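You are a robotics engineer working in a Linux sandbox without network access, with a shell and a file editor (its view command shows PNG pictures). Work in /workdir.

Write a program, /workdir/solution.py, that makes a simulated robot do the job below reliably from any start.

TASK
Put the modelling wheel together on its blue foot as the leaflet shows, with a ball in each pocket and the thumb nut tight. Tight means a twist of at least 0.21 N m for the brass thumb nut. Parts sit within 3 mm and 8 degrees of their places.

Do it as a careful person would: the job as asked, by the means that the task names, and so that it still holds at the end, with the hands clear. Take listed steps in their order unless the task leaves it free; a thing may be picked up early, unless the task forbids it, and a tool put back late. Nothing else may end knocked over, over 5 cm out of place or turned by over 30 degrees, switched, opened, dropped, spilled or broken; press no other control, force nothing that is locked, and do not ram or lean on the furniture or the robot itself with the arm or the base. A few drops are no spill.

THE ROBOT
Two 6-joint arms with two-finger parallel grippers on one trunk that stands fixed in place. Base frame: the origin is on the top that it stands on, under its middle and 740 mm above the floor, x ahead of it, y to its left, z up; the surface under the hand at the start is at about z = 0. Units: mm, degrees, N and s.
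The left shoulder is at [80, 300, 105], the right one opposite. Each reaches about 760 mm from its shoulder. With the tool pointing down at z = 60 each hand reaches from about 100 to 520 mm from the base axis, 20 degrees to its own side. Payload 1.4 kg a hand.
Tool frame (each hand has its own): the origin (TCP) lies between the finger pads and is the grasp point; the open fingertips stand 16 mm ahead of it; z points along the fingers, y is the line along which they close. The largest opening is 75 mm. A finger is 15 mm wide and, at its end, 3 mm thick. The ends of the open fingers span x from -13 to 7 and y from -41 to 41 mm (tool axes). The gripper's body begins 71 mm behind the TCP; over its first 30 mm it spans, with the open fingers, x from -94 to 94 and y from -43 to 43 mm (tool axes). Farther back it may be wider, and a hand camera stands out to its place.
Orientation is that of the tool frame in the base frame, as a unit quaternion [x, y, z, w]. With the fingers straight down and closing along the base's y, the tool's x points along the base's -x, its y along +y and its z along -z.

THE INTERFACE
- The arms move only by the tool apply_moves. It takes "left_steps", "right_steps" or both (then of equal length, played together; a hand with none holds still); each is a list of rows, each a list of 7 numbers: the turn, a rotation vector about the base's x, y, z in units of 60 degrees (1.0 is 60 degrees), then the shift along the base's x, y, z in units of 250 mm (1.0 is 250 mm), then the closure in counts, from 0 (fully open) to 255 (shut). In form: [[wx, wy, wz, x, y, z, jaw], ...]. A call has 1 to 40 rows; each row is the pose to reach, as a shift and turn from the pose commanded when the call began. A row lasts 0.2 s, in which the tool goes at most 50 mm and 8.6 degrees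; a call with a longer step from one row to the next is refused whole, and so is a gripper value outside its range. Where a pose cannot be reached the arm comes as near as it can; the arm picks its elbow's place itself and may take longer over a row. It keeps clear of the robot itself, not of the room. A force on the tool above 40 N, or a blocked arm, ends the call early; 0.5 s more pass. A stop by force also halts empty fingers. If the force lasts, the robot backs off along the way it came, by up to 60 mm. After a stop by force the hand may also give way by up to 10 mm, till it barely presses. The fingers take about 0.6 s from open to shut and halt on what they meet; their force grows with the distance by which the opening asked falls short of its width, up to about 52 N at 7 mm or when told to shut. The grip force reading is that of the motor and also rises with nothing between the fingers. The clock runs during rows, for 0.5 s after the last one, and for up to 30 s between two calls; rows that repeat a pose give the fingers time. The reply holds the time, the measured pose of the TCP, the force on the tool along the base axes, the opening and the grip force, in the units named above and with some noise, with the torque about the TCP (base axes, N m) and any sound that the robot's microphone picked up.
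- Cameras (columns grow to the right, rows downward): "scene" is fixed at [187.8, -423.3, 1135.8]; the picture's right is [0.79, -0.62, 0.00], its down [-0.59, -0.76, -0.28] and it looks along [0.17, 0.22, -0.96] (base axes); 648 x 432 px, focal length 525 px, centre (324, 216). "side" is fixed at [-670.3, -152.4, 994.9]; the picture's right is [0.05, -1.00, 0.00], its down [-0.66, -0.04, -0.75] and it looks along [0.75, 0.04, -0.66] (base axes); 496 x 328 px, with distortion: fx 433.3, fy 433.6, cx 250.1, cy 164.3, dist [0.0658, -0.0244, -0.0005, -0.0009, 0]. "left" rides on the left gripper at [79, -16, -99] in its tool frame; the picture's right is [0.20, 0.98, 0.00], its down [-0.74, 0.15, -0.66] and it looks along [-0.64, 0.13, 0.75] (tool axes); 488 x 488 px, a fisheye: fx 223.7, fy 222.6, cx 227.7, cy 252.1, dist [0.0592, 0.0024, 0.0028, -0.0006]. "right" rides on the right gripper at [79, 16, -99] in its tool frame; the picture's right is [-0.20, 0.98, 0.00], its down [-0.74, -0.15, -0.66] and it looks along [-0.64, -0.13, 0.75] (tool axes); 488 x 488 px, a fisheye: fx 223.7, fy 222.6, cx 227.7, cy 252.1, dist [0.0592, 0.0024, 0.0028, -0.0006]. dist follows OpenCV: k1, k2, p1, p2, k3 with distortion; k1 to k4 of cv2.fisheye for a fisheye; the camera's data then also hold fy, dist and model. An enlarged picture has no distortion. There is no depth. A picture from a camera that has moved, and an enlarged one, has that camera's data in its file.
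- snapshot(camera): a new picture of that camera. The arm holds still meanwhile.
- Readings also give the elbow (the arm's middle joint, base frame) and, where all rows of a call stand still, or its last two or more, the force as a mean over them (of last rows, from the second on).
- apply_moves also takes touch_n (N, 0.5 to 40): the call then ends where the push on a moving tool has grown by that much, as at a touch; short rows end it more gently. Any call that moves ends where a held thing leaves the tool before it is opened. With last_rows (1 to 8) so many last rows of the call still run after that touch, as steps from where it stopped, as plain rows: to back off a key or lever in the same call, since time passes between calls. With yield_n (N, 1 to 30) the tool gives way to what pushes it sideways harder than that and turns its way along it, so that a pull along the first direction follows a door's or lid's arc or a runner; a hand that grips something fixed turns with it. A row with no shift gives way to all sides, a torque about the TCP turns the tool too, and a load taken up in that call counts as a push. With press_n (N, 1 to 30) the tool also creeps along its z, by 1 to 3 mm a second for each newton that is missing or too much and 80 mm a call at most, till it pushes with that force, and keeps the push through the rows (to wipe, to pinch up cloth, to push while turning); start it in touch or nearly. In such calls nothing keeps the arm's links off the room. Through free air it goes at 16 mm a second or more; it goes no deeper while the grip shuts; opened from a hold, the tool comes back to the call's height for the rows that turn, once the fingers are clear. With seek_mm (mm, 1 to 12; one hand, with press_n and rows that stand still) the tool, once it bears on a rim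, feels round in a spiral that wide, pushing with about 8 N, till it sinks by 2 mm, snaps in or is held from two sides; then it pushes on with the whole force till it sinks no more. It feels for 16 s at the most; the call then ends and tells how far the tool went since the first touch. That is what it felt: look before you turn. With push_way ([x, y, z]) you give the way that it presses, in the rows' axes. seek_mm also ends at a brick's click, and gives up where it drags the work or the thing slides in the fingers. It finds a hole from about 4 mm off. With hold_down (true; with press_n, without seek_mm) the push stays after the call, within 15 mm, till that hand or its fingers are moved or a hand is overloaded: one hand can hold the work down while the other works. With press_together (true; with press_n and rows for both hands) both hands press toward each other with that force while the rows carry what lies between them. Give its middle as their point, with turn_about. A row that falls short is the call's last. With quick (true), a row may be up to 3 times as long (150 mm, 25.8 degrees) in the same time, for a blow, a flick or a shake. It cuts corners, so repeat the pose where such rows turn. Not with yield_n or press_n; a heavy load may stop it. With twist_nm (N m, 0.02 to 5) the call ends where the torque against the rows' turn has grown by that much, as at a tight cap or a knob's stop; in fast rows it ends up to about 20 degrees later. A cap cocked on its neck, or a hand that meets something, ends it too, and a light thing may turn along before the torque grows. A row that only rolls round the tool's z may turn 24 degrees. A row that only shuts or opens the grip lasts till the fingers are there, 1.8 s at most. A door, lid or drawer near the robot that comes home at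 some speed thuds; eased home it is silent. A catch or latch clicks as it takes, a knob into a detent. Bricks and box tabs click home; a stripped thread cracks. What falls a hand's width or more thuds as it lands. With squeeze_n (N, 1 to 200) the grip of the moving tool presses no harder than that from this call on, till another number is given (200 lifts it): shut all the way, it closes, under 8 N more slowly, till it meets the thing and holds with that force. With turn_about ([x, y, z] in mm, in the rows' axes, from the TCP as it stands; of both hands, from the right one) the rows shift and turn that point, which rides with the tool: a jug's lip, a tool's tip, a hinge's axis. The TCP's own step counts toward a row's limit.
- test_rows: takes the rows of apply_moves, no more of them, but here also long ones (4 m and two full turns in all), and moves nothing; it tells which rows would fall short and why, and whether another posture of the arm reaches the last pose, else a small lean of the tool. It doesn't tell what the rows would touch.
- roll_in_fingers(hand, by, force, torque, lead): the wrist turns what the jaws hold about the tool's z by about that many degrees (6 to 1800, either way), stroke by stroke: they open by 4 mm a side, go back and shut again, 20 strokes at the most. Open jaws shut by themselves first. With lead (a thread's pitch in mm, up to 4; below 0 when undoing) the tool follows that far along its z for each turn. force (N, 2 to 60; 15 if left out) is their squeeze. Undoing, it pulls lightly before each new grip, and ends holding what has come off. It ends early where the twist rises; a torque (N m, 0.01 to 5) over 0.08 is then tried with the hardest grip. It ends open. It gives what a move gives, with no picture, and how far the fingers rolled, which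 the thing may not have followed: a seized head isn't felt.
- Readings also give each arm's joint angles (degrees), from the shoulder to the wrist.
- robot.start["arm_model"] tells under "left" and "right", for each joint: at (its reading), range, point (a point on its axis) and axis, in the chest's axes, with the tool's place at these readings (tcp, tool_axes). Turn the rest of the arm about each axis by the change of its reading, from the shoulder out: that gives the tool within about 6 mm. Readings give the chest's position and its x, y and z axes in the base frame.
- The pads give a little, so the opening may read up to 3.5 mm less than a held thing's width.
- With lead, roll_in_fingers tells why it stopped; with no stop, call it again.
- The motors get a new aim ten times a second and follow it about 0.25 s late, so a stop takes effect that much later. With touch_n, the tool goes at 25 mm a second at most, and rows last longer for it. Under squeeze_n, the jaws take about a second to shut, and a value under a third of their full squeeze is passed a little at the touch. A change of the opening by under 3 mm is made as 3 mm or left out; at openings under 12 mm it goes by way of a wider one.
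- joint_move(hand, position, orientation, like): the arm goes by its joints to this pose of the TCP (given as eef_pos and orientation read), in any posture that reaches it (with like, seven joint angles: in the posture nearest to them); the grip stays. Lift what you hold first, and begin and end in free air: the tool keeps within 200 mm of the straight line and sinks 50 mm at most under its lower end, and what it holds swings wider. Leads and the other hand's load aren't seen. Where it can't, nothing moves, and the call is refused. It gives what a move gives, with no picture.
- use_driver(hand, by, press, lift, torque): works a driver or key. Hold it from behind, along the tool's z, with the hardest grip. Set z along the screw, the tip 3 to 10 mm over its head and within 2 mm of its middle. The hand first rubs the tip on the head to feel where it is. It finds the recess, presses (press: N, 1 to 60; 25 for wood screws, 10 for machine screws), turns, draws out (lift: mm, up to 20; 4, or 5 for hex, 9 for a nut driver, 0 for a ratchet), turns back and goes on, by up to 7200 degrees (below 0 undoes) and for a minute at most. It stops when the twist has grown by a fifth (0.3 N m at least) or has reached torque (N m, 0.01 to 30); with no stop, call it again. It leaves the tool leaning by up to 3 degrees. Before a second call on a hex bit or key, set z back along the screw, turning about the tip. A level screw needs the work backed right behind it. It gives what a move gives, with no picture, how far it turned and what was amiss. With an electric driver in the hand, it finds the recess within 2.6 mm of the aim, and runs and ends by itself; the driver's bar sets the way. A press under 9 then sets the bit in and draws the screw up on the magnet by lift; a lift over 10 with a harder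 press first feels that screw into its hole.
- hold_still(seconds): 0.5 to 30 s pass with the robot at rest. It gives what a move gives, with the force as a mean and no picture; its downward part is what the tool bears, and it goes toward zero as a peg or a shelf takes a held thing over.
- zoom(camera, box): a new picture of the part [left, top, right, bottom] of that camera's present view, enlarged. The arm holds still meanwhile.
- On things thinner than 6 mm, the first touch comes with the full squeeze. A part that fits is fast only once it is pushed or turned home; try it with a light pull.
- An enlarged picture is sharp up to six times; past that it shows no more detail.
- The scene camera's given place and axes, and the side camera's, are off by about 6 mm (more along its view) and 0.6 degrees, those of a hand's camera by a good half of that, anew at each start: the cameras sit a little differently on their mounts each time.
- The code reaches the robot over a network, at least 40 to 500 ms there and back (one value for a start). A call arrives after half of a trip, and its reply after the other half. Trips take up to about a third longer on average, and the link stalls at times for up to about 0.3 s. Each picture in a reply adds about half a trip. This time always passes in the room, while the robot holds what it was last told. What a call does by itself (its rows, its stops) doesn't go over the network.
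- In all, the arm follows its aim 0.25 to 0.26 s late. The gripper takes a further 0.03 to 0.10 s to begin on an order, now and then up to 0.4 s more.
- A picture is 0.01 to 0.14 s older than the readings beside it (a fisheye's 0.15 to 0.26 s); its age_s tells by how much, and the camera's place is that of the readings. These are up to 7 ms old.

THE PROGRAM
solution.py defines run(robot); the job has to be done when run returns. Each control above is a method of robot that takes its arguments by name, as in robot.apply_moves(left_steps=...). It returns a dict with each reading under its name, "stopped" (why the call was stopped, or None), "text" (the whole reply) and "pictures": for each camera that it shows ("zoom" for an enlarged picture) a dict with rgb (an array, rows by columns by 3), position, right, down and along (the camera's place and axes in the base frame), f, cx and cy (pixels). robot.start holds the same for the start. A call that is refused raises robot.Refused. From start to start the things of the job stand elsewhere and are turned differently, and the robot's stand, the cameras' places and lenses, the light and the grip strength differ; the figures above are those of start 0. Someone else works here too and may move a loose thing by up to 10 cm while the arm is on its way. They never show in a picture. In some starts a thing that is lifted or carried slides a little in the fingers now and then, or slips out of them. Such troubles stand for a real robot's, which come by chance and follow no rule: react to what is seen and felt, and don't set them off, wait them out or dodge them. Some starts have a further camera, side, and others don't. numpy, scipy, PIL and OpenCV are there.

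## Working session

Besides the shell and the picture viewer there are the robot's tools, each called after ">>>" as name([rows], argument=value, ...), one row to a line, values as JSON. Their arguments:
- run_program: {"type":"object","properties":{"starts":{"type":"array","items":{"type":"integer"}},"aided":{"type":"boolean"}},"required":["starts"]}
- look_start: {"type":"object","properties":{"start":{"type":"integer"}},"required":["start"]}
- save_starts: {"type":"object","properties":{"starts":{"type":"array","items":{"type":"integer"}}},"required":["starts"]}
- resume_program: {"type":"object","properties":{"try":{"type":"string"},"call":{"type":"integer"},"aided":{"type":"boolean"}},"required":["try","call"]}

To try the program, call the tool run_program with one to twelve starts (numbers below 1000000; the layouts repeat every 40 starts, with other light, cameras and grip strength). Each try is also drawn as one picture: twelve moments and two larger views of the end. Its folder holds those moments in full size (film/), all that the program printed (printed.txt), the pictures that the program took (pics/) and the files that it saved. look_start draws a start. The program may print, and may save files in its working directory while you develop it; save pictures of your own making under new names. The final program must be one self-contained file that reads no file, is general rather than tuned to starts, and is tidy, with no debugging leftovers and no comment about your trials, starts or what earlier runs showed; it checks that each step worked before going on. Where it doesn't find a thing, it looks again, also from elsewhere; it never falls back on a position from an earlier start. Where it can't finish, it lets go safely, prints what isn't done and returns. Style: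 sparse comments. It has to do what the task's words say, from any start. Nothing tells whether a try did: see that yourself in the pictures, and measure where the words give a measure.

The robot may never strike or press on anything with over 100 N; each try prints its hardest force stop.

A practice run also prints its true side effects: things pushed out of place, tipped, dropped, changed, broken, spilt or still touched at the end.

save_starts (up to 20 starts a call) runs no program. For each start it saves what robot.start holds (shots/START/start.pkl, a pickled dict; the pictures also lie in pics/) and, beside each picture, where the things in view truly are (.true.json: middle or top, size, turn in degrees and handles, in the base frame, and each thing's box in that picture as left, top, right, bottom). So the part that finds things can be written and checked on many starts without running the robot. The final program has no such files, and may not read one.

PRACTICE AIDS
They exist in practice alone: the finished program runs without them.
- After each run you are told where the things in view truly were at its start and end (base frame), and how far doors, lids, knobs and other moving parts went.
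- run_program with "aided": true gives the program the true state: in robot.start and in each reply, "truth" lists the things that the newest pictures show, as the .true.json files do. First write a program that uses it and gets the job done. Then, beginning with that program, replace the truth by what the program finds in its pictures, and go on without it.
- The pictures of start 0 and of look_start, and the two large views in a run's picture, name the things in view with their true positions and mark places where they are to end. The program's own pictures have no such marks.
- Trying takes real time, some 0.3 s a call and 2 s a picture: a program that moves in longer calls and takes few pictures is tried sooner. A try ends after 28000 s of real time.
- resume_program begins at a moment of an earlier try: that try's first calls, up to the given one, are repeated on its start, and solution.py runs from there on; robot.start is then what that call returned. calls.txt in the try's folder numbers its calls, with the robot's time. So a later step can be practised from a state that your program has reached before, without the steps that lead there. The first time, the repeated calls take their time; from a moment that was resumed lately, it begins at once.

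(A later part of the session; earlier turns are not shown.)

```bash
cd /workdir && cat src/e_rig.py src/f_plan.py
```

```text
# ---------------------------------------------------------------- moving and looking

CLEAR = 16.0
BENCH = np.array([330.0, -40.0, 0.0])


def folded(arm, heading, reach=200, lean=8):
    """Joints of an arm that is drawn in, above everything on the table."""
    return ik(arm.name, pose(MOUNT[arm.name] + turn("z", heading) @ [reach, 0, 150 + lean], tool_axes(heading, lean)))


def within_limits(q):
    return np.clip(q, LIMITS[:, 0] + 0.02, LIMITS[:, 1] - 0.02)


def capsule_hull(a, b, r):
    ball = np.vstack([ring(1.05, 0, 8), ring(0.75, 0.75, 8), ring(0.75, -0.75, 8)]) * (r + 8)
    return np.vstack([a + ball, b + ball])


def mileage(arm, qs, mm_per_degree):
    tools = [fk(arm.name, q) for q in qs]
    steps = [apart(A, B) for A, B in zip(tools, tools[1:])]
    return np.cumsum([0] + [max(mm, degrees * mm_per_degree, 1e-3) for mm, degrees in steps])


def along(qs, at, where):
    return np.column_stack([np.interp(where, at, joint) for joint in np.transpose(qs)])


class Rig:
    """Both arms and all cameras, moving and looking among the things of the world."""

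    def __init__(self, robot):
        self.link, self.world, self.sightings = Link(robot), World(), []
        self.arms = [Arm(self.link, hand) for hand in HANDS]
        self.cameras = [Camera(self.link, name) for name in ("scene", "side") if name in robot.start["pictures"]]
        self.known_arms, self.mirages, self.random = [], [], np.random.default_rng(0)

    def other(self, arm):
        return self.arms[arm is self.arms[0]]

    def room(self, arm, qs, opening, load=None, steep=1.0, alone=False):
        """Room left in each posture (rows) to each obstacle (columns); alone, the other arm is only its base."""
        hand, other, P, own = arm.hand_points(opening, load), self.other(arm), [], []
        for q in qs:
            F = arm.frames(q)
            capsules = arm.capsules(F)
            middles, radii = beads(capsules[2:])
            P.append(np.vstack([middles, apply(F[-1], hand)]))
            r = np.r_[radii, np.zeros(len(hand))]
            own.append(capsule_room(P[-1][18:], r[18:], capsules[:2]).min() - 5)
        P = np.array(P)
        gaps = [steep * (P[..., 2] - r), capsule_room(P, r, POST) - 3,
                capsule_room(P[:, ::3], r[::3], other.capsules(other.frames(other.q))[:1 if alone else None]) - 15]
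        gaps += [thing.room(P, r, steep) - 5 * (thing.kind == "leaflet") for thing in self.world.things]
        if self.world.wall:
            gaps.append(self.world.wall[1] - P @ self.world.wall[0] - r)
        return np.column_stack([own] + [gap.min(1) for gap in gaps])

    def detours(self, arm, start, goal):
        ends = [arm.frames(q)[-1] for q in (start, goal)]

        def raised(T, z):
            return within_limits(arm.joints(shifted(T, UP * max(z - T[2, 3], 0))))

        yield []
        top = max(T[2, 3] for T in ends)
        for z in (top, top + 25, top + 55, 175):
            yield [raised(T, z) for T in ends]
        high = [raised(T, 150) for T in ends]
        drawn = [np.r_[q[0], folded(arm, 0)[1:5], q[5]] for q in (start, goal)]
        for vias in (drawn[:1], drawn[1:], drawn):
            yield vias
            yield [high[0], *vias, high[1]]
        for _ in range(40):
            first, second = (within_limits(q + self.random.normal(0, [0.2, 0.25, 0.2, 0.2, 0.1, 0.5])) for q in high)
            yield [first, second]
            yield [first, *drawn, second]

    def route(self, arm, goal):
        """Joint postures from here to the goal that keep clear, or near the ends no less clear than these."""
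        start, opening = arm.q, arm.opening
        first, last = self.room(arm, [start, goal], opening, arm.load()) - 2
        least, best = 8.0, None
        for vias in self.detours(arm, start, goal):
            corners = [start, *vias, goal]
            at = mileage(arm, corners, 2)
            s = np.linspace(0, at[-1], 3 + int(at[-1] / 12))
            path = along(corners, at, s)
            needed = np.minimum(CLEAR, np.minimum(first + 0.12 * s[:, None], last + 0.12 * s[::-1, None]))
            lack = np.max(needed - self.room(arm, path, opening, arm.load()))
            if lack <= 0:
                return path
            if lack < least:
                least, best = lack, path
        if best is None:
            raise Trouble(f"no free way for the {arm.name} arm")
        return best

    def go(self, arm, goal, opening=None):
        path = self.route(arm, goal)
        pace = 26 if arm.held else 36
        at = mileage(arm, path, pace / 7)
        n = int(at[-1] / pace) + 4
        speed = np.minimum(np.minimum(np.arange(1, n + 1), np.arange(n, 0, -1)), 3)
        qs = along(path, at, np.r_[0, np.cumsum(speed), speed.sum()] * at[-1] / speed.sum())
        arm.play([fk(arm.name, q) for q in qs])
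        if apart(fk(arm.name, arm.q), fk(arm.name, goal))[0] > 15:
            raise Trouble(f"the {arm.name} arm did not arrive")
        if opening is not None and abs(opening - arm.opening) > 2:
            arm.open(opening)

    def covers(self, camera, but=None, q=None):
        """Hulls of what can hide things from a camera."""
        capsules, hulls = list(POST), []
        for arm in self.arms:
            if arm is camera:
                hulls += arm.covers(arm.frames(arm.q if q is None else q)[-1], arm.held is not but)
            else:
                hulls += arm.covers(arm.tool)
                capsules += arm.capsules(arm.frames(arm.q))
        if camera in self.cameras:
            hulls += [capsule_hull(*capsule) for capsule in capsules]
        return hulls

    def park(self, arm):
        """Draw an arm in and turn it away from the bench, to where it hides least from the scene camera."""
        eye, bench = self.cameras[0].eye()[:3, 3], BENCH + spread(340, 40)
        rays = bench + np.linspace(0, 0.6, 16)[:, None, None] * (eye - bench)

        def cost(heading):
            q = folded(arm, heading)
            hidden = np.mean(capsule_room(rays, 10, arm.capsules(arm.frames(q))).min(0) < 0)
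            tight = max(CLEAR - self.room(arm, [q], 75, arm.load()).min(), 0)
            return hidden + tight - min(abs(heading - bearing(arm.name, BENCH)), 110) / 600

        q = folded(arm, min(range(-120, 121, 20), key=cost))
        if np.abs(q - arm.q).max() > 0.1:
            self.go(arm, q)

    def note(self, camera, view, thing, fit, floors):
        """Take a fit into the calibration; gives the thing's pose as this picture has it."""
        if thing.kind in ("collar", "nut"):
            fit.T = self.world.right_way_up(thing, fit.T)
        floor = min(floors, key=lambda z: abs(z - fit.p[2]))
        flat = tilt_of(fit.T) < 4 and abs(fit.p[2] - floor) < 5 or thing.kind in ("foot", "board", "leaflet")
        depth = 1.5 if thing.shape.sphere else 0.3
        fresh = Mark(upright(fit.T, floor), [99, 99, depth, 0.15, 0.15, 30]) if flat else Mark(fit.T, [99] * 6)
        sighting = Sighting(camera, view, fit, thing.shape.radius, thing.mark if flat and thing.mark else fresh)
        self.sightings.append(sighting)
        adjust(self.sightings)
        if apart(sighting.T, sighting.mark.T)[0] > (8 if camera in self.cameras else 4):
            sighting.mark = fresh
            adjust(self.sightings)
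        thing.mark = sighting.mark
        for known in [thing, *self.world.things]:
            known.T = known.mark.T if known.mark else known.T
        view.C = camera.eye()
        if not flat:
            thing.mark = None
            return sighting.T
        wobble = 0.01 if thing.shape.sphere else 0.25
        return refine(view, thing.shape, sighting.T, [9, 9, depth + 0.5, wobble, wobble, 8],
                      upright(sighting.T, floor), 1.0).T

    def look(self, camera, thing, span=12):
        """Measure a thing anew; None if it is not where it was."""
        view = camera.view(np.vstack(thing.shape.hulls(thing.T, span + 10)), self.covers(camera))
        floors = np.unique(self.world.floor(thing.middle + spread(20, 10), thing.kind).round())
        sure, fit = examine(view, thing, floors, span)
        return self.note(camera, view, thing, fit, floors) if sure > 0.6 else None

    def sees(self, camera, thing, q=None):
        """The share of a thing's edges that a camera would see."""
        edges = apply(thing.T, thing.shape.edges(apply(inv(thing.T), camera.eye(q)[:3, 3]))[0])
        return camera.would_show(edges, self.covers(camera, q=q), q).mean()

    def get_to_know(self, arm):
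        """Calibrate an arm by looking at the wheel's foot from postures that differ widely."""
        if arm in self.known_arms:
            return
        foot, postures = self.world.one("foot"), []
        toward = bearing(arm.name, foot.p)
        for _ in range(300):
            heading, reach, z, spin, pitch = self.random.uniform([-40, 190, 135, -90, -5], [40, 400, 190, 90, 35])
            p = MOUNT[arm.name] + turn("z", toward + heading) @ [reach, 0, z]
            q = ik(arm.name, pose(p, tool_axes(toward + heading + spin, pitch)))
            if (slack(q).min() > 3 and arm.frame(foot.p + ring(115), q)[1].all() and self.sees(arm, foot, q) > 0.85
                    and self.room(arm, [q], 75).min() > 28):
                postures.append(q)
        visited, fingers, seen = [], False, 0
        while postures and seen < 5 and len(visited) < 12:
            postures.sort(key=lambda q: min((norm((q - v) * [2, 2, 2, 2, 2, 1]) for v in visited),
                                            default=-norm(q[4:])))
            visited.append(postures.pop())
            self.go(arm, visited[-1])
            fingers = fingers or arm.find_fingers()
            view = arm.view(np.vstack(foot.shape.hulls(foot.T, 25 if seen else 55)), self.covers(arm))
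            doubt = 1.5 if seen else 3.5
            guesses = [pose(foot.p + UP * z, rot(w)) for z in (-3 * doubt, 0, 3 * doubt)
                       for w in np.radians(spread(2 * doubt, doubt))]
            fits = search(view, foot.shape, guesses, spread(18 * doubt, 2.5), [60, 60, 20, 5, 5, 5], 6)
            if fits and belief(view, foot, fits[0]) > 0.7:
                self.note(arm, view, foot, fits[0], [0])
                seen += 1
        if seen < 3 or not fingers:
            raise Trouble(f"the {arm.name} arm could not be calibrated")
        self.known_arms.append(arm)

    def sweep(self, camera, wanted, centre, span, least=0.69, atop=False):
        """Search a region with one camera, with atop also on top of the known things.
        wanted tells how many things of each kind should be known."""
        world = self.world
        for group, width in (([k for k in wanted if k not in SMALL], 900), ([k for k in wanted if k in SMALL], 185)):
            kinds = [kind for kind in group if len(world.all(kind)) < wanted[kind]]
            todo = centre * np.array([1, 1, 0]) + spread(span, 30)
            todo = todo[camera.would_show(todo, self.covers(camera)) & world.open_table(todo)]
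            found = []
            while kinds and len(todo) > 2:
                first = todo[np.linalg.norm(todo - centre, axis=1).argmin()]
                aim = todo[np.linalg.norm(todo - first, axis=1) < width].mean(0)
                others = [hull for thing in world.things if thing.kind != "board" and width < 900 and not atop
                          for hull in thing.shape.hulls(thing.T, 3) if camera.frame(hull)[1].any()]
                view = camera.view(aim + spread(width, width / 12), self.covers(camera) + others)
                done = view.shows(todo[:, None] + ring(30, 0, 4)).all(1)
                todo = todo[~done & (np.linalg.norm(todo - aim, axis=1) > width - 35)]
                for kind in kinds:
                    for sure, fit in detect(view, kind, world.spots(kind, centre, span), 12 if kind == "ball" else 6):
                        refuted = sum(t.kind == kind and t.finder is camera and norm(t.p - fit.p) < 20
                                      for t in self.mirages)
                        found.append((sure - 0.12 * refuted, kind, view, fit))
            for sure, kind, view, fit in sorted(found, key=lambda m: -m[0]):
                thing = Thing(kind, fit.T, camera)
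                crowded = any(t.kind != "board" and t.room(thing.middle) < 5 for t in world.things)
                if sure > least and not crowded and len(world.all(kind)) < wanted[kind]:
                    self.note(camera, view, thing, fit, [float(world.floor(thing.middle, kind))])
                    world.things.append(thing)
        return all(len(world.all(kind)) >= count for kind, count in wanted.items())

    def find(self, wanted, centre, span):
        """Search until the wanted things are known: with the fixed cameras, then with the arms placed otherwise."""
        if self.sweep(self.cameras[0], wanted, centre, span):
            return True
        for camera in self.cameras[1:]:
            for thing in self.world.things:
                if thing.kind not in SMALL and camera.would_show(thing.p + ring(60), self.covers(camera)).all():
                    self.look(camera, thing, 35)
            if self.sweep(camera, wanted, centre, span):
                return True
        for offset in (0, -50, 50):
            for arm in sorted(self.arms, key=lambda arm: norm(centre - MOUNT[arm.name])):
                q = folded(arm, np.clip(bearing(arm.name, centre) + offset, -130, 130), 230, 20)
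                if self.room(arm, [q], 75).min() < CLEAR or not self.world.wall:
                    continue
                if self.world.one("foot"):
                    self.get_to_know(arm)
                self.go(arm, q, 75)
                if any(self.sweep(camera, wanted, centre, span) for camera in (self.cameras[0], arm)):
                    return True
                self.park(arm)
        return any(self.sweep(camera, wanted, centre, span, 0.5) for camera in self.cameras)

    def review(self, thing):
        """Check with the scene camera that a thing has not been moved, and follow it if it has."""
        scene, world = self.cameras[0], self.world
        if self.sees(scene, thing) < 0.6 or self.look(scene, thing) is not None:
            return
        if thing.kind == "foot":
            self.look(scene, thing, 120)
            return
        wanted = {thing.kind: len(world.all(thing.kind))}
        world.things.remove(thing)
        if not self.sweep(scene, wanted, thing.p, 140):
            world.things.append(thing)

    def find_wall(self, starts):
        """The leaflet stands with its back to the wall, which lies beyond where the arms have been."""
        leaflet = self.world.one("leaflet")
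        normal = leaflet.T[:3, 1]
        bodies = [beads(arm.capsules(arm.frames(q))) for arm, q in zip(self.arms, starts)]
        self.world.wall = normal, max(leaflet.p @ normal + 100, *(np.max(P @ normal + r) + 5 for P, r in bodies))


# ---------------------------------------------------------------- choosing grasps

# width across the grip, and heights on the part that the fingertips stay above
GRIPS = {"cage": (32, [7]), "ball": (20, [0]), "plate": (40, [8.5]), "collar": (28, [0]), "nut": (30.6, [0.5]),
         "top": (26.6, [58, 72])}
PAD = np.array([1.0, 0.0, 11.0])
PITCHES = (0, 8, 16, 24, 32, 38, 44, 52, 60, 66, 72, 84, 96, 108, 120, 132)
SPINS = range(0, 360, 15)
HOVER, ABOVE = 50.0, SPINDLE_TOP + 11


def grasp(kind, floor, spin, pitch):
    """The tool's pose in a part's frame, with the pads across its diameter."""
    R = tool_axes(spin, pitch)
    height = 10 if kind == "ball" else floor + 2.2 + 5 * abs(R[2, 2]) + 5.8 * abs(R[2, 0])
    return pose(height * UP - R @ PAD, R)


def lean_of(T):
    return angle(T[:3, 2], -UP)


def strain(q):
    """How awkward a posture is."""
    spare = slack(q)
    return np.inf if spare.min() < 1 else 3 * np.sum(np.maximum(1 - spare / 14, 0) ** 2) + q[4] ** 2 + q[5] ** 2 / 6


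def settings(shape, grip, p, tilts=(0,)):
    """Tool poses, with their tilts, that rest a held part on p; it may be tilted about the line of the grip."""
    grip = inv(grasp("ball", 0, 0, 0)) if shape.sphere else grip
    for tilt in tilts:
        a = np.radians(tilt)
        rise = shape.radius if shape.sphere else shape.radius * abs(np.sin(a)) + shape.height / 2 * np.cos(a)
        for spin in SPINS:
            R = turn("z", spin) @ rot(grip[1, :3] * a)
            yield pose(p + UP * rise - R[:, 2] * shape.height / 2, R) @ inv(grip), tilt


def carried(T, old, new):
    """T moved along with an axis that goes from the old pose to the new."""
    return pose(new[:3, 3], swing(old[:3, 2], new[:3, 2])) @ pose(-old[:3, 3]) @ T


def alike(A, B, within):
    """Whether two round parts' poses differ by less than so many mm and degrees."""
    return norm(A[:3, 3] - B[:3, 3]) < within and angle(A[:3, 2], B[:3, 2]) < within


class Choice:
    def __init__(self, cost=np.inf, arm=None, T=None, opening=None, style=None):
        self.cost, self.arm, self.T, self.opening, self.style = cost, arm, T, opening, style

    def __bool__(self):
        return bool(self.cost < np.inf)

    def __lt__(self, other):
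        return self.cost < other.cost


class Planner(Rig):
    """Chooses how to take a part so that it can be put on the wheel, or else put down within better reach."""

    def __init__(self, robot):
        super().__init__(robot)
        self.pockets, self.filled = POCKETS, np.zeros(6, bool)

    @property
    def wheel(self):
        return self.world.one("foot")

    @property
    def main(self):
        return min(self.arms, key=lambda arm: norm(MOUNT[arm.name] - self.wheel.p))

    def cheapest(self, choices, rise, later=lambda choice: 0):
        """The best of some tool poses, each of which is approached from rise mm above."""
        ranked, best = [], Choice()
        for choice in choices:
            if lean_of(choice.T) < 91:
                qs = [choice.arm.joints(shifted(choice.T, h * UP)) for h in (0, rise)]
                choice.cost += max(strain(q) for q in qs) + ((lean_of(choice.T) - 6) / 30) ** 2
                ranked.append((choice, qs))
        for choice, qs in sorted(ranked, key=lambda pair: pair[0]):
            if not choice < best:
                break
            room = self.room(choice.arm, [*qs, 0.7 * qs[0] + 0.3 * qs[1]], choice.opening, steep=4,
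                             alone=choice.arm is not self.main).min(0)
            choice.cost += 8 * np.sum(np.maximum(1 - room / 8, 0) ** 2) if room.min() > 0.5 else np.inf
            if choice < best:
                choice.cost += later(choice)
                best = min(best, choice)
        return best

    def onto_wheel(self, arm, kind, grip):
        shape, opening, seat = SHAPES[kind], GRIPS[kind][0] + 8, self.wheel.p + UP * SEAT[kind]
        if kind == "ball":
            away = unit(self.wheel.p - MOUNT[self.main.name]) / 44
            return min(self.cheapest([Choice(1 - self.pockets[i] @ away, arm, T, opening, i) for T, _ in
                                      settings(shape, grip, seat + self.pockets[i] + 5 * UP, range(-45, 46, 15))], 40)
                       for i in range(6) if not self.filled[i])
        if arm is not self.main:
            return Choice()
        return self.cheapest([Choice(0, arm, T, opening) for T, _ in settings(shape, grip, seat)],
                             ABOVE - SEAT[kind])

    def free_spots(self, kind, near):
        """Bare places within easy reach of the main arm, the best first."""
        mount, radius = MOUNT[self.main.name], SHAPES[kind].radius
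        P = mount + spread(430, 20)
        reach = np.linalg.norm(P - mount, axis=1)
        inward = (P - mount) @ self.world.wall[0] - radius
        room = np.min([capsule_room(P, 0, POST)] + [thing.room(P + UP * 4) for thing in self.world.things], 0) - radius
        cost = (np.linalg.norm(P - near, axis=1) + 2 * np.abs(reach - 300) + 8 * np.maximum(45 - room, 0)
                + 0.5 * np.linalg.norm(P - self.wheel.p, axis=1))
        cost[(room < 15) | (inward < 40) | (reach < 170 + radius / 2) | ~self.world.open_table(P)] = np.inf
        spots = []
        while cost.min() < np.inf and len(spots) < 8:
            spots.append(P[cost.argmin()])
            cost[np.linalg.norm(P - spots[-1], axis=1) < 70] = np.inf
        return spots

    def onto_table(self, arm, kind, grip, near):
        tilts = {"ball": range(-45, 46, 15)}.get(kind, range(-54, 55, 18) if kind in SMALL else (0,))
        for p in self.free_spots(kind, near):
            choice = self.cheapest([Choice((kind != "ball") * (tilt / 24) ** 2, arm, T, GRIPS[kind][0] + 10, p)
                                    for T, tilt in settings(SHAPES[kind], grip, p, tilts)], 35)
            if choice:
                return choice
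        return Choice()

    def needs_relay(self, arm, kind, grip, near):
        """Whether a part held so is better put down and taken anew, and the cost of the better way."""
        direct = self.onto_wheel(arm, kind, grip)
        cost = direct.cost + (kind != "ball") * (lean_of(inv(grip)) / 30) ** 2
        relay = 4 + self.onto_table(arm, kind, grip, near).cost if cost > 5 else np.inf
        return relay < cost or not direct, min(cost, relay)

    def plan(self, thing, whim=0.0):
        """The best grasp; whim adds chance, so that a grasp that failed is not simply repeated."""
        kind, (width, floors), known = thing.kind, GRIPS[thing.kind], {}

        def later(choice):
            arm, (floor, pitch) = choice.arm, (0, 0) if kind == "ball" else choice.style
            if (arm, floor, pitch) not in known:
                known[arm, floor, pitch] = self.needs_relay(arm, kind, inv(grasp(kind, floor, 0, pitch)), thing.p)[1]
            return known[arm, floor, pitch]

        choices = [Choice(2.5 * (arm is not self.main) + (floor - floors[0]) / 30 + whim * self.random.random(), arm,
                          thing.T @ grasp(kind, floor, spin, pitch), width + spare, (floor, pitch))
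                   for arm in self.arms if norm(MOUNT[arm.name] - thing.p) < 800 for floor in floors
                   for spin in SPINS for pitch in {*PITCHES, *np.negative(PITCHES)} for spare in (16, 9)]
        return self.cheapest(choices, HOVER, later)

    def plan_pinch(self, top):
        """A nearly level pinch on the top's knob; a slight roll keeps the hand's camera off the table."""
        arm = min(self.arms, key=lambda arm: norm(MOUNT[arm.name] - top.p))
        choices = []
        for lean, roll, short in itertools.product(range(66, 91, 3), range(-30, 31, 10), (0, 3, 6)):
            R = tool_axes(bearing(arm.name, top.p), lean, roll)
            T = pose(top.p + 78 * UP - R @ (PAD + short * UP), R)
            choices.append(Choice(abs(roll) / 20 + short / 2, arm, T, 50))
        return self.cheapest(choices, 8)
```

```bash
cd /workdir && cat src/g_job.py; cat exp/debug.py exp/full.py
```

```text
# ---------------------------------------------------------------- taking parts and putting them down

class Handler(Planner):
    def __init__(self, robot):
        super().__init__(robot)
        self.mishaps, self.lost_at = 0, BENCH

    def use(self, arm):
        self.park(self.other(arm))
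        self.get_to_know(arm)

    def measure(self, arm, thing, span):
        seen = self.look(arm, thing, span)
        if seen is None:
            if thing is not self.wheel:
                self.world.things.remove(thing)
                self.mirages.append(thing)
                self.lost_at = thing.p
            raise Trouble(f"the {thing.kind} is not where it was")
        return seen

    def draw_near(self, top):
        """Slide the top closer by its knob when it stands too far off for a good grasp."""
        plan, planned = self.plan_pinch(top), top.T
        if not plan:
            raise Trouble("the top is out of reach", 4)
        arm, inward = plan.arm, unit(MOUNT[plan.arm.name] - top.p)
        self.use(arm)
        self.go(arm, arm.joints(shifted(plan.T, 45 * (UP + inward))), plan.opening)
        T = shifted(plan.T, (self.measure(arm, top, 16) - planned)[:3, 3] + 8 * UP)
        if apart(T, plan.T)[0] < 16:
            arm.settle(shifted(T, 15 * inward + 10 * UP), 3)
            arm.settle(T, 1.5)
            arm.shut(20)
            arm.shift(70 * inward, 6)
            arm.open(plan.opening)
            top.T, top.mark = shifted(top.T, 60 * inward), None
            arm.shift(60 * UP + 20 * inward)
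            self.measure(arm, top, 25)

    def take(self, thing):
        for _ in range(6):
            if thing.kind == "top" and min(norm(mount - thing.p) for mount in MOUNT.values()) > 670:
                self.draw_near(thing)
                continue
            plan, planned = self.plan(thing, min(self.mishaps / 2, 2)), thing.T
            if not plan:
                raise Trouble(f"there is no way to take the {thing.kind}", 2)
            arm = plan.arm
            self.use(arm)
            hover = shifted(carried(plan.T, planned, thing.T), HOVER * UP)
            self.go(arm, within_limits(arm.joints(hover)), plan.opening)
            seen = self.measure(arm, thing, 16)
            if alike(seen, planned, 8):
                break
        else:
            raise Trouble(f"the {thing.kind} does not stay in its place")
        rise = UP * (9 + max(hull[:, 2].max() for hull in thing.shape.hulls(planned)) - apply(plan.T, PAD)[2])
        arm.line(shifted(carried(plan.T, planned, seen), rise))
        seen = self.measure(arm, thing, 6)
        if not alike(seen, planned, 14):
            raise Trouble(f"the {thing.kind} lies otherwise than it seemed")
        T = carried(plan.T, planned, seen)
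        arm.settle(shifted(T, rise), 1.5, 2)
        if arm.line(T, 5, touch_n=10) and apart(arm.tool, T)[0] > 3:
            raise Trouble(f"the fingers met something over the {thing.kind}")
        arm.settle(T, 1.0)
        arm.shut()
        if abs(arm.opening + 1 - GRIPS[thing.kind][0]) > 4:
            arm.open(max(plan.opening, arm.opening + 8))
            raise Trouble(f"the {thing.kind} was missed")
        self.world.things.remove(thing)
        arm.held, arm.grip = thing, inv(T) @ seen
        on_spindle = norm((thing.p - self.wheel.p)[:2]) < 12
        arm.shift(UP * (ABOVE - thing.p[2] if on_spindle else 30), 8)
        return arm

    def check_grip(self, arm):
        """Measure how the part lies in the fingers now."""
        thing, T = arm.held, arm.tool @ arm.grip
        if arm.opening < GRIPS[thing.kind][0] - 9:
            raise Trouble(f"the {thing.kind} slipped out")
        view = arm.view(np.vstack(thing.shape.hulls(T, 16)), self.covers(arm, thing))
        wobble = 0.01 if thing.shape.sphere else 4
        shifts = spread(10, thing.shape.grain)[:, [0, 2, 1]] @ arm.tool[:3, :3].T
        for tilts in ([0], range(-30, 31, 4)):
            guesses = [arm.tool @ pose(PAD, turn("y", a)) @ pose(-PAD) @ arm.grip for a in tilts]
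            fits = search(view, thing.shape, guesses, shifts, [3, 3, 3, wobble, wobble, 5], 5, True)
            if fits and fits[0].quality > 0.6:
                arm.grip = inv(arm.tool) @ fits[0].T
            if thing.shape.sphere or fits and fits[0].quality > 0.75:
                break
        LOG_GRIP(view, arm, T, fits)

    def let_go(self, arm, rise):
        arm.open(GRIPS[arm.held.kind][0] + 9)
        arm.held, self.lost_at = None, arm.tool[:3, 3]
        arm.shift(rise * UP)

    def set_down(self, arm):
        thing = arm.held
        plan = self.onto_table(arm, thing.kind, arm.grip, thing.p)
        if not plan:
            raise Trouble(f"there is no place to put the {thing.kind} down")
        self.go(arm, arm.joints(shifted(plan.T, 25 * UP)))
        if not arm.line(shifted(plan.T, 5 * UP), 5, touch_n=7):
            arm.line(shifted(plan.T, -0.5 * UP), 2, touch_n=5)
        self.let_go(arm, 40)
        self.world.things.append(Thing(thing.kind, pose(plan.style)))

    def fetch(self, kind):
        """Get a part into a hand that can put it on the wheel, by way of the table if need be."""
        arm = next((arm for arm in self.arms if arm.held), None)
        for _ in range(4):
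            if arm is None:
                self.park(self.other(self.main))
                if not self.world.all(kind) and not self.find({kind: 1}, self.lost_at, 450):
                    raise Trouble(f"no {kind} was found", 7)
                arm = self.take(min(self.world.all(kind), key=lambda thing: norm(thing.p - self.wheel.p)))
            self.check_grip(arm)
            if not self.needs_relay(arm, kind, arm.grip, arm.held.p)[0]:
                return arm
            self.set_down(arm)
            arm = None
        raise Trouble(f"no good grip on the {kind} was found")

    def withdraw(self, arm):
        """After a mishap: find out whether the hand still holds its part, and lift it clear."""
        if arm.held:
            arm.shut()
            if arm.opening < GRIPS[arm.held.kind][0] - 9:
                arm.held, self.lost_at = None, arm.tool[:3, 3]
        lowest = apply(arm.tool, arm.hand_points(arm.opening, arm.load()))[:, 2].min()
        for rise in np.arange(ABOVE - lowest, 3, -10):
            if slack(arm.joints(shifted(arm.tool, rise * UP))).min() > 0:
                arm.shift(rise * UP, 8)
                return


# ---------------------------------------------------------------- the job

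ORDER = ("cage", "ball", "plate", "collar", "nut", "top")
NUT_GRIP = inv(grasp("nut", 1.5, 0, 0))
THREAD_PITCH, THREAD_START = 1.25, 83.0


class Job(Handler):
    def __init__(self, robot):
        super().__init__(robot)
        self.fitted, self.tight = [], False

    def survey(self):
        starts = [arm.q for arm in self.arms]
        for arm in self.arms:
            self.go(arm, folded(arm, np.degrees(arm.q[0])))
        if not self.find({"leaflet": 1}, BENCH, 620):
            raise Trouble("the leaflet was not found")
        self.find_wall(starts)
        for arm in self.arms:
            self.park(arm)
        if not self.find({"board": 1, "foot": 1}, BENCH, 620):
            raise Trouble("the foot or the board of parts was not found")
        self.find({"plate": 1, "top": 1, "cage": 1}, self.wheel.p, 700)
        self.lost_at = self.world.one("board").p
        self.find({"nut": 1, "collar": 1, "ball": 6}, self.lost_at, 440)

    def restack(self, kind=None, on=True):
        """Record that a part is, or is not, on the wheel."""
        self.fitted = [k for k in self.fitted if k != kind] + [kind] * bool(kind and on)
        self.wheel.shape, self.wheel.mark = stack(self.fitted, self.pockets, self.filled), None
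        self.wheel.T = pose(self.wheel.p)

    def lookout(self, arm, T, share):
        """The posture nearest a pose from which the hand's camera sees that share of the wheel."""
        for d in sorted(spread(190, 24), key=norm):
            q = within_limits(arm.joints(shifted(T, d + UP * min(norm(d), 8))))
            if self.sees(arm, self.wheel, q) > share and self.room(arm, [q], arm.opening, arm.load()).min() > 6:
                return q
        raise Trouble("the wheel cannot be seen")

    def stand_over_wheel(self):
        arm, heading, height = self.main, bearing(self.main.name, self.wheel.p), self.wheel.shape.height
        self.use(arm)
        T = pose(self.wheel.p + turn("z", heading) @ [25, 0, height + 42], tool_axes(heading, (height - 75) / 3))
        self.go(arm, self.lookout(arm, T, 0.5), 75)

    def on_spindle(self, camera, kind):
        """The pose of a part on the spindle, at whatever height; None if it is not there."""
        part, travel = Thing(kind, pose(self.wheel.p + UP * SEAT[kind])), SPINDLE_TOP - SEAT[kind]
        hulls = part.shape.hulls(part.T, 14) + part.shape.hulls(shifted(part.T, travel * UP))
        view = camera.view(np.vstack(hulls), self.covers(camera))
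        guesses = [part.T @ pose(R=turn("z", a)) for a in range(0, 60 if kind == "cage" else 1, 6)]
        shifts = np.vstack([spread(4, part.shape.grain) + UP * h for h in np.arange(0, travel + 2, 2)])
        fits = search(view, part.shape, guesses, shifts, [2, 2, 4, 2, 2, 8], 8, True)
        LOG_SPINDLE(view, part, fits)
        there = fits and belief(view, part, fits[0]) > 0.5 and norm((fits[0].p - part.p)[:2]) < 7
        return fits[0].T if there else None

    def look_at_pockets(self, camera):
        """Measure the pockets' places and see which are filled; gives the places as this picture has them."""
        cage = Thing("cage", pose(self.wheel.p + UP * SEAT["cage"], swing(POCKETS[0], self.pockets[0])))
        view = camera.view(np.vstack(cage.shape.hulls(cage.T, 20)), self.covers(camera))
        sure, fit = examine(view, cage, [SEAT["cage"]], 12, may_lean=False)
        if sure < 0.45:
            raise Trouble("the cage is not where it was")
        T = self.note(camera, view, cage, fit, [SEAT["cage"]])
        states = np.array([read_pocket(view, T, centre) for centre in POCKETS])
        self.filled = np.where(states < 0, self.filled, states > 0)
        self.pockets, self.wheel.T = (apply(T, POCKETS) - T[:3, 3]) * [1, 1, 0], pose(cage.p - UP * SEAT["cage"])
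        self.restack()
        LOG('pockets', states)
        return apply(T, POCKETS)

    def drop_ball(self, arm):
        plan = self.onto_wheel(arm, "ball", arm.grip)
        self.go(arm, arm.joints(shifted(plan.T, 25 * UP)))
        pocket = self.look_at_pockets(arm)[plan.style]
        if self.filled[plan.style]:
            raise Trouble("the pocket is taken")
        self.check_grip(arm)
        ball, pad = apply(plan.T @ arm.grip, 10 * UP), apply(plan.T, PAD)
        T = shifted(plan.T, pocket + 14 * UP - [ball[0], ball[1], min(ball[2], pad[2])])
        arm.line(shifted(T, 5 * UP), 6)
        arm.settle(shifted(T, 5 * UP), 1.8, 2)
        arm.settle(T, 1.0, 1)
        self.let_go(arm, 34)
        self.filled[plan.style] = True
        self.look_at_pockets(arm)
        if not self.filled[plan.style]:
            raise Trouble("the ball missed its pocket")

    def over_wheel(self, arm):
        """Bring the held part just above the spindle; gives the tool's pose for each height of the part."""
        kind = arm.held.kind
        plan = self.onto_wheel(arm, kind, arm.grip)
        spin = (plan.T @ arm.grip)[:3, :3]
        self.go(arm, self.lookout(arm, shifted(plan.T, UP * (ABOVE - SEAT[kind])), 0.15))
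        wheel = self.measure(arm, self.wheel, 12)

        def at(z):
            return carried(pose(UP * z, spin), pose(), wheel) @ inv(arm.grip)

        self.check_grip(arm)
        arm.settle(at(ABOVE), 8, 1)
        arm.line(at(SPINDLE_TOP + 4), 4)
        if self.sees(arm, self.wheel) > 0.12:
            wheel = self.measure(arm, self.wheel, 6)
        self.check_grip(arm)
        arm.settle(at(SPINDLE_TOP + 2.5), 0.6)
        return at

    def wiggle(self, arm, width):
        """Circle with a light push, so that a bore that sits on an edge finds its way."""
        T, a, r = arm.tool, np.linspace(0, 7 * np.pi, 32), np.linspace(0.8, width, 32)
        path = np.column_stack([r * np.cos(a), r * np.sin(a), np.full(32, -1.0)])
        arm.follow([shifted(T, d) for d in path] + [T])

    def slide_on(self, arm):
        kind, at = arm.held.kind, self.over_wheel(arm)
        end = THREAD_START if kind == "nut" else SEAT[kind]
        for z in [z for z in (82, 61) if z > end + 5] + [end + 1.5]:
            for width in (0, 2.5, 3.5, 4.5, 0):
                arm.line(at(z), 4, touch_n=7)
                LOG('lower', z, arm.tool[:3, 3] - at(z)[:3, 3])
                if arm.tool[2, 3] < at(z)[2, 3] + 1.8:
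                    break
                if width:
                    self.wiggle(arm, width)
            else:
                raise Trouble(f"the {kind} does not slide onto the spindle")
        arm.line(at(end - 1), 2, touch_n=7)
        self.restack(kind)
        self.let_go(arm, 25 if kind == "nut" else 48)

    def turning_range(self, centre):
        """The widest run of spins, clockwise, through which the hand can turn the nut."""
        spins = np.arange(360, -361, -8)
        qs = [self.main.joints(pose(centre, turn("z", a)) @ inv(NUT_GRIP)) for a in spins]
        free = (self.room(self.main, qs, 42, steep=4).min(1) > 3) & [slack(q).min() > 3 for q in qs]
        spins = max(np.split(spins, np.flatnonzero(~free)), key=len)[1:]
        if len(spins) < 8:
            raise Trouble("there is no room to turn the nut")
        return spins

    def pull_tight(self, arm, centre):
        """Turn on in small steps with the hardest grip; tells whether the twist rose well over the one asked."""
        arm.shut()
        twists = [0.0]
        while len(twists) < (24 if max(twists) > 0.1 else 8):
            step = turn("z", -2 if twists[-1] > 0.16 else -3)
            arm.follow([pose(centre, step) @ pose(-centre) @ arm.tool], rest=2)
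            twists.append((arm.read("wrist_torque") + np.cross(arm.tool[:3, 3] - centre, arm.read("force")) / 1000)[2])
            LOG('twist', twists[-1])
            if twists[-1] > 0.42 or sum(twist > 0.28 for twist in twists) >= 4:
                return True
        return False

    def tighten(self):
        arm, centre = self.main, self.wheel.p + UP * THREAD_START
        spins, heights, snug = self.turning_range(self.wheel.p + UP * SEAT["nut"]), [], False

        def at(spin, sink=0.0):
            return pose(centre - UP * sink, turn("z", spin)) @ inv(NUT_GRIP)

        self.use(arm)
        self.go(arm, arm.joints(at(spins[0], -24)), 42)
        while len(heights) < 8 or heights[-8] - heights[-1] > 0.8:
            nut = self.on_spindle(arm, "nut")
            if nut is None:
                raise Trouble("the nut is not on the spindle")
            centre = nut[:3, 3]
            heights.append(centre[2] - self.wheel.p[2])
            arm.settle(at(spins[0]), 1.0)
            if (snug or len(heights) > 2 and heights[-3] - heights[-1] < 0.4) and heights[-1] < SEAT["nut"] + 2:
                self.tight, snug = self.pull_tight(arm, centre), False
            else:
                arm.shut(35)
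                push = 1.0 if heights[-1] > THREAD_START - 1.5 else 0.0
                snug = arm.follow([at(a, push + (spins[0] - a) / 360 * THREAD_PITCH) for a in spins[1:]], twist_nm=0.15)
            arm.open(42)
            if self.tight:
                arm.shift(30 * UP)
                return
            here = np.argmin([apart(arm.tool, at(a))[1] for a in spins])
            arm.follow([at(a) for a in spins[here:0:-2]] + [at(spins[0])], quick=True)
        raise Trouble("the nut does not screw down")

    def verify(self, kind):
        self.stand_over_wheel()
        if kind == "ball":
            self.look_at_pockets(self.main)
            if not self.filled.all():
                raise Trouble("a pocket is empty")
            return
        T = self.on_spindle(self.main, kind)
        if T is None or abs(T[2, 3] - self.wheel.p[2] - SEAT[kind]) > 2.5 or tilt_of(T) > 5:
            if kind == "nut":
                self.tight = False
            elif T is not None:
                self.restack(kind, False)
                self.world.things.append(Thing(kind, T))
                self.take(self.world.things[-1])
            raise Trouble(f"the {kind} does not sit in its place")
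        if kind == "cage":
            self.look_at_pockets(self.main)

    def take_stock(self, kind):
        """After a mishap: clear the view and see where everything is now."""
        scene = self.cameras[0]
        for arm in self.arms:
            self.withdraw(arm)
            self.park(arm)
        if kind in self.fitted and self.on_spindle(scene, kind) is None:
            self.restack(kind, False)
        for thing in [thing for thing in self.world.things if thing.kind != "leaflet"]:
            self.review(thing)
        held = any(arm.held for arm in self.arms)
        if kind == "ball":
            self.look_at_pockets(scene)
        elif not held and self.on_spindle(scene, kind) is not None:
            self.world.things = [thing for thing in self.world.things if thing.kind != kind]
            self.restack(kind)
        for atop in (False, True):
            self.sweep(scene, {kind: self.lacking(kind) - held}, self.lost_at, 150 if atop else 300, atop=atop)

    def lacking(self, kind):
        return 6 - self.filled.sum() if kind == "ball" else int(kind not in self.fitted)

    def add(self, kind):
        """Put the parts of one kind in their places, going on after each mishap from what is found."""
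        self.mishaps = 0
        while True:
            try:
                if self.mishaps:
                    self.take_stock(kind)
                while self.lacking(kind):
                    (self.drop_ball if kind == "ball" else self.slide_on)(self.fetch(kind))
                if kind == "nut" and not self.tight:
                    self.tighten()
                return self.verify(kind)
            except Trouble as trouble:
                self.mishaps += trouble.weight
                if self.mishaps > (20 if kind == "ball" else 12):
                    raise

    def clear_hands(self):
        for arm in self.arms:
            for step in (self.withdraw, self.set_down, self.park):
                try:
                    if arm.held or step != self.set_down:
                        step(arm)
                except Trouble as trouble:
                    print(f"While clearing the {arm.name} hand: {trouble}")


def run(robot):
    job, todo = Job(robot), list(ORDER)
    try:
        job.survey()
        while todo:
            job.add(todo[0])
            todo.pop(0)
        print("The wheel is assembled and the nut is tight.")
    except Trouble as trouble:
        print(f"Not done: {', '.join(todo)} ({trouble}).")
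    job.clear_hands()


# ---- dev instrumentation
import pickle, time, traceback
np.set_printoptions(precision=1, suppress=True, linewidth=220)
_log = open('log.txt', 'w'); _n = [0, 0, 0]; _t0 = time.time(); CAP = [1400]
def LOG(*a):
    print(f'[{_n[0]}]', *[round(float(x), 2) if isinstance(x, (float, np.floating)) else x for x in a], file=_log, flush=True)
def _wrap(cls, name):
    def deco(f):
        old = getattr(cls, name); setattr(cls, name, lambda *a, **k: f(old, *a, **k))
    return deco
def SHOW(view, shape, T, tag):
    im = (255 * (view.rgb / 255.) ** .7 * (.75 + .25 * view.free[..., None])).astype(np.uint8)
    for u in model_edges(view, shape, T)[1]: cv2.circle(im, tuple(int(round(a)) for a in np.clip(u, -999, 9999)), 1, (255, 0, 255), -1)
    cv2.putText(im, f'{_n[0]} {tag}', (4, 40), 0, .7, (0, 255, 0), 2); _n[1] += 1
    cv2.imwrite(f'v{_n[0]:04d}_{_n[1]:03d}_{tag.split()[0]}.jpg', im[..., ::-1])
@_wrap(Link, 'call')
def _(old, self, name, **k):
    if time.time() - _t0 > CAP[0]: raise RuntimeError('dev time cap')
    _n[0] += 1; r = old(self, name, **k)
    _n[2] += name == 'zoom'
    if name != 'zoom':
        h = k.get('hand') or ('left' if 'left_steps' in k else 'right'); rows = np.array(k.get(h + '_steps', [[0] * 7]))
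        extra = [l for l in r['text'].split('\n') if not l.startswith(('clock', 'left_', 'right_', 'chest', 'right joints', 'left joints'))]
        LOG('   .', h[0], len(rows), rows[-1, 3:6] * 250, int(rows[-1, 6]), {a: b for a, b in k.items() if 'steps' not in a} or '', 'p', np.array(r[h + '_eef_pos']), 'F', np.array(r[h + '_force']), 'tz', r[h + '_wrist_torque'][2], 'w', r[h + '_opening'], 'g', r[h + '_gripper_force'], 't', r['clock'], extra or '')
    return r
@_wrap(Rig, 'note')
def _(old, self, cam, view, thing, fit, floors):
    SHOW(view, thing.shape, fit.T, f'{thing.kind} {cam.name} {fit.quality:.2f}'); before = thing.p
    T = old(self, cam, view, thing, fit, floors)
    LOG('note', cam.name, thing.kind, 'q', fit.quality, 'seen', fit.seen, 'shift', fit.p - before, 'tilt', tilt_of(fit.T), 'mark', thing.p, 'local', T[:3, 3] - thing.p, tilt_of(T))
    return T
@_wrap(Rig, 'get_to_know')
def _(old, self, arm):
    new = arm not in self.known_arms; old(self, arm)
    if new: LOG('calib', arm.name, arm.x[:3], np.degrees(arm.x[3:18]), arm.x[18:21], np.degrees(arm.x[21:]), 'mount', arm.mount[:3, 3] - camera_mount(arm.name)[:3, 3])
@_wrap(Planner, 'plan')
def _(old, self, thing, *a):
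    t = time.process_time(); c = old(self, thing, *a)
    LOG('PLAN', thing.kind, thing.p, *((c.arm.name, c.cost, c.style, c.opening, np.degrees(c.arm.joints(c.T))) if c else ['none']), 'cpu', time.process_time() - t)
    return c
def LOG_GRIP(view, arm, T, fits):
    if not fits: return LOG('grip', 'NO FIT')
    fit = fits[0]; g = inv(arm.tool) @ T; n = inv(arm.tool) @ fit.T
    SHOW(view, arm.held.shape, fit.T, f'held {arm.held.kind} {fit.quality:.2f}')
    LOG('grip', arm.held.kind, 'q', fit.quality, 'seen', fit.seen, 'd', n[:3, 3] - g[:3, 3], np.degrees(rotvec(n[:3, :3] @ g[:3, :3].T)))
def LOG_SPINDLE(view, part, fits):
    REC(view, 'spindle', kind=part.kind, T=part.T)
    if not fits: return LOG('spindle', part.kind, 'NO FIT')
    fit = fits[0]; SHOW(view, part.shape, fit.T, f'spindle {part.kind} {fit.quality:.2f}')
    LOG('spindle', view.cam, part.kind, 'q', fit.quality, 'b', belief(view, part, fit), 'seen', fit.seen, 'off', fit.p - part.p, 'tilt', tilt_of(fit.T))
@_wrap(Job, 'add')
def _(old, self, kind):
    SAVE(self, kind, kind=kind); old(self, kind)
@_wrap(Trouble, '__init__')
def _(old, self, *a):
    LOG('TROUBLE', *a); _troubles.append(f'{_n[0]}:{str(a[0]).split("): ")[-1][:34]}'); old(self, *a)
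_troubles = []
import io, zlib, base64
class _P(pickle.Pickler):
    def persistent_id(self, o):
        if isinstance(o, type) and globals().get(o.__name__) is o and o.__module__ == Job.__module__: return 'c' + o.__name__
        if o is self.robot: return 'r'
        if isinstance(o, np.ndarray) and o.dtype == np.uint8 and o.ndim == 3: return 'z' + repr(o.shape)
        for k, v in SHAPES.items():
            if v is o: return 's' + k
class _U(pickle.Unpickler):
    def persistent_load(self, s):
        return globals()[s[1:]] if s[0] == 'c' else self.robot if s == 'r' else SHAPES[s[1:]] if s[0] == 's' else np.zeros(eval(s[1:]), np.uint8)
def SAVE(job, tag='', **extra):
    b = io.BytesIO(); p = _P(b); p.robot = job.link.robot; job.extra = extra; p.dump(job)
    open(f'ck_{_n[0]}.pkl', 'wb').write(zlib.compress(b.getvalue())); LOG('CHECKPOINT', tag)
def LOAD(robot, data):
    u = _U(io.BytesIO(zlib.decompress(base64.b64decode(data)))); u.robot = robot; job = u.load()
    job.link.last.update({k: v for k, v in robot.start.items() if k != 'pictures'}); _n[0] = CK_CALL
    return job
_views = open('views.pkl', 'wb')
@_wrap(Camera, 'view')
def _(old, self, *a, **k):
    v = old(self, *a, **k); v.index = _n[2] - 1; v.call = _n[0]; v.cam = self.name
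    return v
def REC(view, what, **k):
    pickle.dump(dict(k, what=what, index=view.index, call=view.call, cam=view.cam, f=view.f, centre=view.centre, C=view.C, covers=[np.float32(c) for c in view.covers]), _views); _views.flush()
_examine = examine
def examine(view, thing, floors, span, *a, **k):
    r = _examine(view, thing, floors, span, *a, **k)
    if sys._getframe(1).f_code.co_name != 'detect':
        REC(view, 'examine', kind=thing.kind, T=thing.T, floors=floors, span=span, sure=r[0])
        if r[0] < (0.7 if k.get('may_lean', True) else 0.55):
            LOG('WEAK', thing.kind, r[0], r[1] and r[1].quality, r[1] and r[1].seen); SHOW(view, thing.shape, r[1].T if r[1] else thing.T, f'weak {thing.kind} {r[0]:.2f}')
    return r
import sys
_true = {}
@_wrap(Link, 'call')
def _(old, self, name, **k):
    r = old(self, name, **k)
    for t in r.get('truth', ()) if name == 'zoom' else ():
        n = t['name'].split()[-1]; c = np.array(t['centre']); seen = _true.setdefault(n, [])
        if seen and (min(norm(c - p) for p in seen) if n == 'ball' else norm(c - seen[-1])) > 2.5 and (n != 'ball' or len(seen) >= 6) and t['foot_top_z'][0] < 21:
            LOG('TRUE', n, c, 'tilt', t['tilt'])
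        if n != 'ball' or not seen or min(norm(c - p) for p in seen) > 2.5: seen.append(c)
    return r
_run = run
def run(robot):
    try:
        if CK:
            job = LOAD(robot, CK)
            for kind in ORDER[ORDER.index(job.extra['kind']):]: job.add(kind)
            job.clear_hands(); print('done')
        else: _run(robot)
    except Exception:
        LOG(traceback.format_exc()); print(traceback.format_exc()[-300:])
    print('; '.join(_troubles)[:400], 'real', int(time.time() - _t0), 'cpu', int(time.process_time()))
```

```bash
cd /workdir && cat dev.py edit.py mont.py truth.py && cat exp/p1.py exp/e9.py && ls runs | tail -20
```

```text
import sys,glob,pickle,time
sys.path.insert(0,'/workdir')
for _f in sorted(glob.glob('/workdir/src/*.py')): exec(compile(open(_f).read(),_f,'exec'))
from mont import mont
from plot import plot
from scipy.optimize import least_squares
np.set_printoptions(precision=2,suppress=True,linewidth=200)
def mkview(e):
    p=e['pic']; cov=[apply(inv(camera_mount(e['cam'])),h) for h in hand_hulls(e['read'][e['cam']+'_opening'])] if e['cam'] in HANDS else ()
    return View(p['rgb'],p['f'],(p['cx'],p['cy']),camera_pose(p),cov)
def draw(v,S,T,im=None,g=.7,col=(255,0,255)):
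    if im is None: im=(255*(v.rgb/255.)**g*(.75+.25*v.free[...,None])).astype(np.uint8)
    for u in model_edges(v,S,T)[1]: cv2.circle(im,tuple(int(round(a)) for a in np.clip(u,-999,9999)),1,col,-1)
    return im
def truepose(t):
    n=t['name'].split()[-1]; c=np.array(t['centre'],float)
    if n=='ball': return pose(c-[0,0,10])
    return pose(c-[0,0,t['size'][2]/2],turn('z',t['yaw']))
def views(run):
    pics=sorted(glob.glob(f'/workdir/runs/{run}/pics/*_zoom.png'),key=lambda f:int(f.split('/')[-1].split('_')[0])); out=[]
    with open(f'/workdir/runs/{run}/views.pkl','rb') as f:
        while True:
            try: e=pickle.load(f)
            except EOFError: return out
            if e['index']<len(pics): e['file']=pics[e['index']]; e['run']=run; out.append(e)
def getview(e): return View(cv2.imread(e['file'])[...,::-1].copy(),e['f'],e['centre'],e['C'],e['covers'])
def quaternion(T):
    w = rotvec(T)
    return [float(v) for v in np.append(unit(w) * np.sin(norm(w) / 2), np.cos(norm(w) / 2))]
def sub(path, old, new):
    s=open(path).read(); assert s.count(old)==1, (path, old, s.count(old)); open(path,'w').write(s.replace(old,new))
import sys
from PIL import Image, ImageDraw
def mont(files, out, cols=2, scale=1.0, label=True):
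    ims=[Image.open(f).convert('RGB') if isinstance(f,str) else Image.fromarray(f) for f in files]
    w=max(i.width for i in ims); h=max(i.height for i in ims)
    w=int(w*scale); h=int(h*scale)
    rows=(len(ims)+cols-1)//cols
    M=Image.new('RGB',(w*cols,h*rows))
    for k,i in enumerate(ims):
        j=i.resize((int(i.width*scale),int(i.height*scale)),Image.LANCZOS)
        if label and isinstance(files[k],str): ImageDraw.Draw(j).text((3,3),'/'.join(files[k].split('/')[-3:]),fill=(255,255,0))
        M.paste(j,((k%cols)*w,(k//cols)*h))
    M.save(out)
if __name__=='__main__':
    mont(sys.argv[4:],sys.argv[1],int(sys.argv[2]),float(sys.argv[3]))
import json,glob,sys
def truth(s):
    T={}
    for f in glob.glob(f'shots/{s}/pics/*.true.json'):
        for t in json.load(open(f))['things']:
            T[(t['name'],tuple(t['centre']))]=t
    return list(T.values())
if __name__=='__main__':
  sh={'brass ball cage':'cage','steel ball':'b','aluminium turning plate':'plate','steel collar':'collar','round plywood top':'top','brass thumb nut':'nut','iron wheel foot':'foot','bearing board':'board','leaflet':'leaf'}
  for s in map(int,sys.argv[1:]):
    T=truth(s); T.sort(key=lambda t:t['name'])
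    print(s,' | '.join(f"{sh.get(t['name'],t['name'])} {','.join(str(int(v)) for v in t['centre'])}"+(f" t{t['tilt']}" if t['tilt'] and t['name']!='steel ball' else '') for t in T))
    print('    ',{sh.get(t['name'],t['name']):'x'.join(str(int(v)) for v in t['size'][1:]) for t in T})
exec(open('/workdir/dev.py').read())
from truth import truth
KIND={'brass ball cage':'cage','steel ball':'ball','aluminium turning plate':'plate','steel collar':'collar','round plywood top':'top','brass thumb nut':'nut','iron wheel foot':'foot','bearing board':'board','leaflet':'leaflet'}
class Stub:
    class Refused(Exception): pass
    def __init__(s,n): s.start=pickle.load(open(f'/workdir/shots/{n}/start.pkl','rb'))
def setq(job,arm,q):
    T=fk(arm.name,q); job.link.last[arm.name+'_eef_pos']=T[:3,3].tolist(); job.link.last[arm.name+'_orientation']=quaternion(T)
def mkjob(n):
    job=Job(Stub(n))
    for t in truth(n):
        k=KIND.get(t['name'])
        if k: job.world.things.append(Thing(k,pose([*t['centre'][:2],t['centre'][2]-10 if k=='ball' else max(t['foot_top_z'][0],0)],turn('z',0 if k=='ball' else t['yaw']))))
    job.find_wall([a.q for a in job.arms])
    job.go=lambda arm,q:(job.route(arm,q),setq(job,arm,q))
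    for a in job.arms:
        job.go(a,folded(a,0)); job.park(a)
    return job
if __name__=='__main__':
  for n in map(int,sys.argv[1:]):
    try: job=mkjob(n)
    except Exception as e: print(n,'skip',repr(e)); continue
    out=[]; t0=time.time()
    if not job.wheel: print(n,'no foot'); continue
    for k in ['cage']+['ball']*6+['plate','collar','nut','top']:
        th=min(job.world.all(k),key=lambda t:norm(t.p-job.wheel.p),default=None)
        if not th: out.append(k+'?')
        else:
            c=job.plan(th)
            job.world.things.remove(th)
            if c:
                d=job.onto_wheel(c.arm,k,inv(c.T)@th.T)
                out.append(f'{k[:2]}:{c.arm.name[0]}{c.style[1]}/{c.cost:.1f}/{d.cost:.1f}')
            else: out.append(f'{k}:NONE{th.p.round()}'); d=None
        if k=='ball': job.filled[d.style if th and d else job.filled.index(False)]=True
        else: job.fitted.append(k)
        job.restack()
    print(n,' '.join(out),f'{time.time()-t0:.0f}s',flush=True)
def run(robot):
    job=Job(robot); arm=job.arms[0]; A=read_pose(robot.start,'right')
    def rows(Ts): return [np.r_[np.degrees(rotvec(T[:3, :3] @ A[:3, :3].T)) / 60, (T[:3, 3] - A[:3, 3]) / 250, 0].tolist() for T in Ts]
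    Ts=[pose([x,0,z],tool_axes(80,10)) for x,z in ((250,150),(150,150),(80,150),(0,150),(250,150),(250,50),(0,50),(250,50))]
    r=robot.test_rows(right_steps=rows(Ts)); print(r)
    print({k:v for k,v in robot.start.items() if k not in('pictures','truth','text','arm_model') and not k.startswith(('left','right'))})
012_start8
013_start8
014_start0
014_start1
014_start5
014_start8
014_start9
015_start17
016_start17
017_start17
018_start12
018_start15
018_start16
018_start17
018_start18
018_start3
018_start7
018_start8
019_start3
020_start12
```

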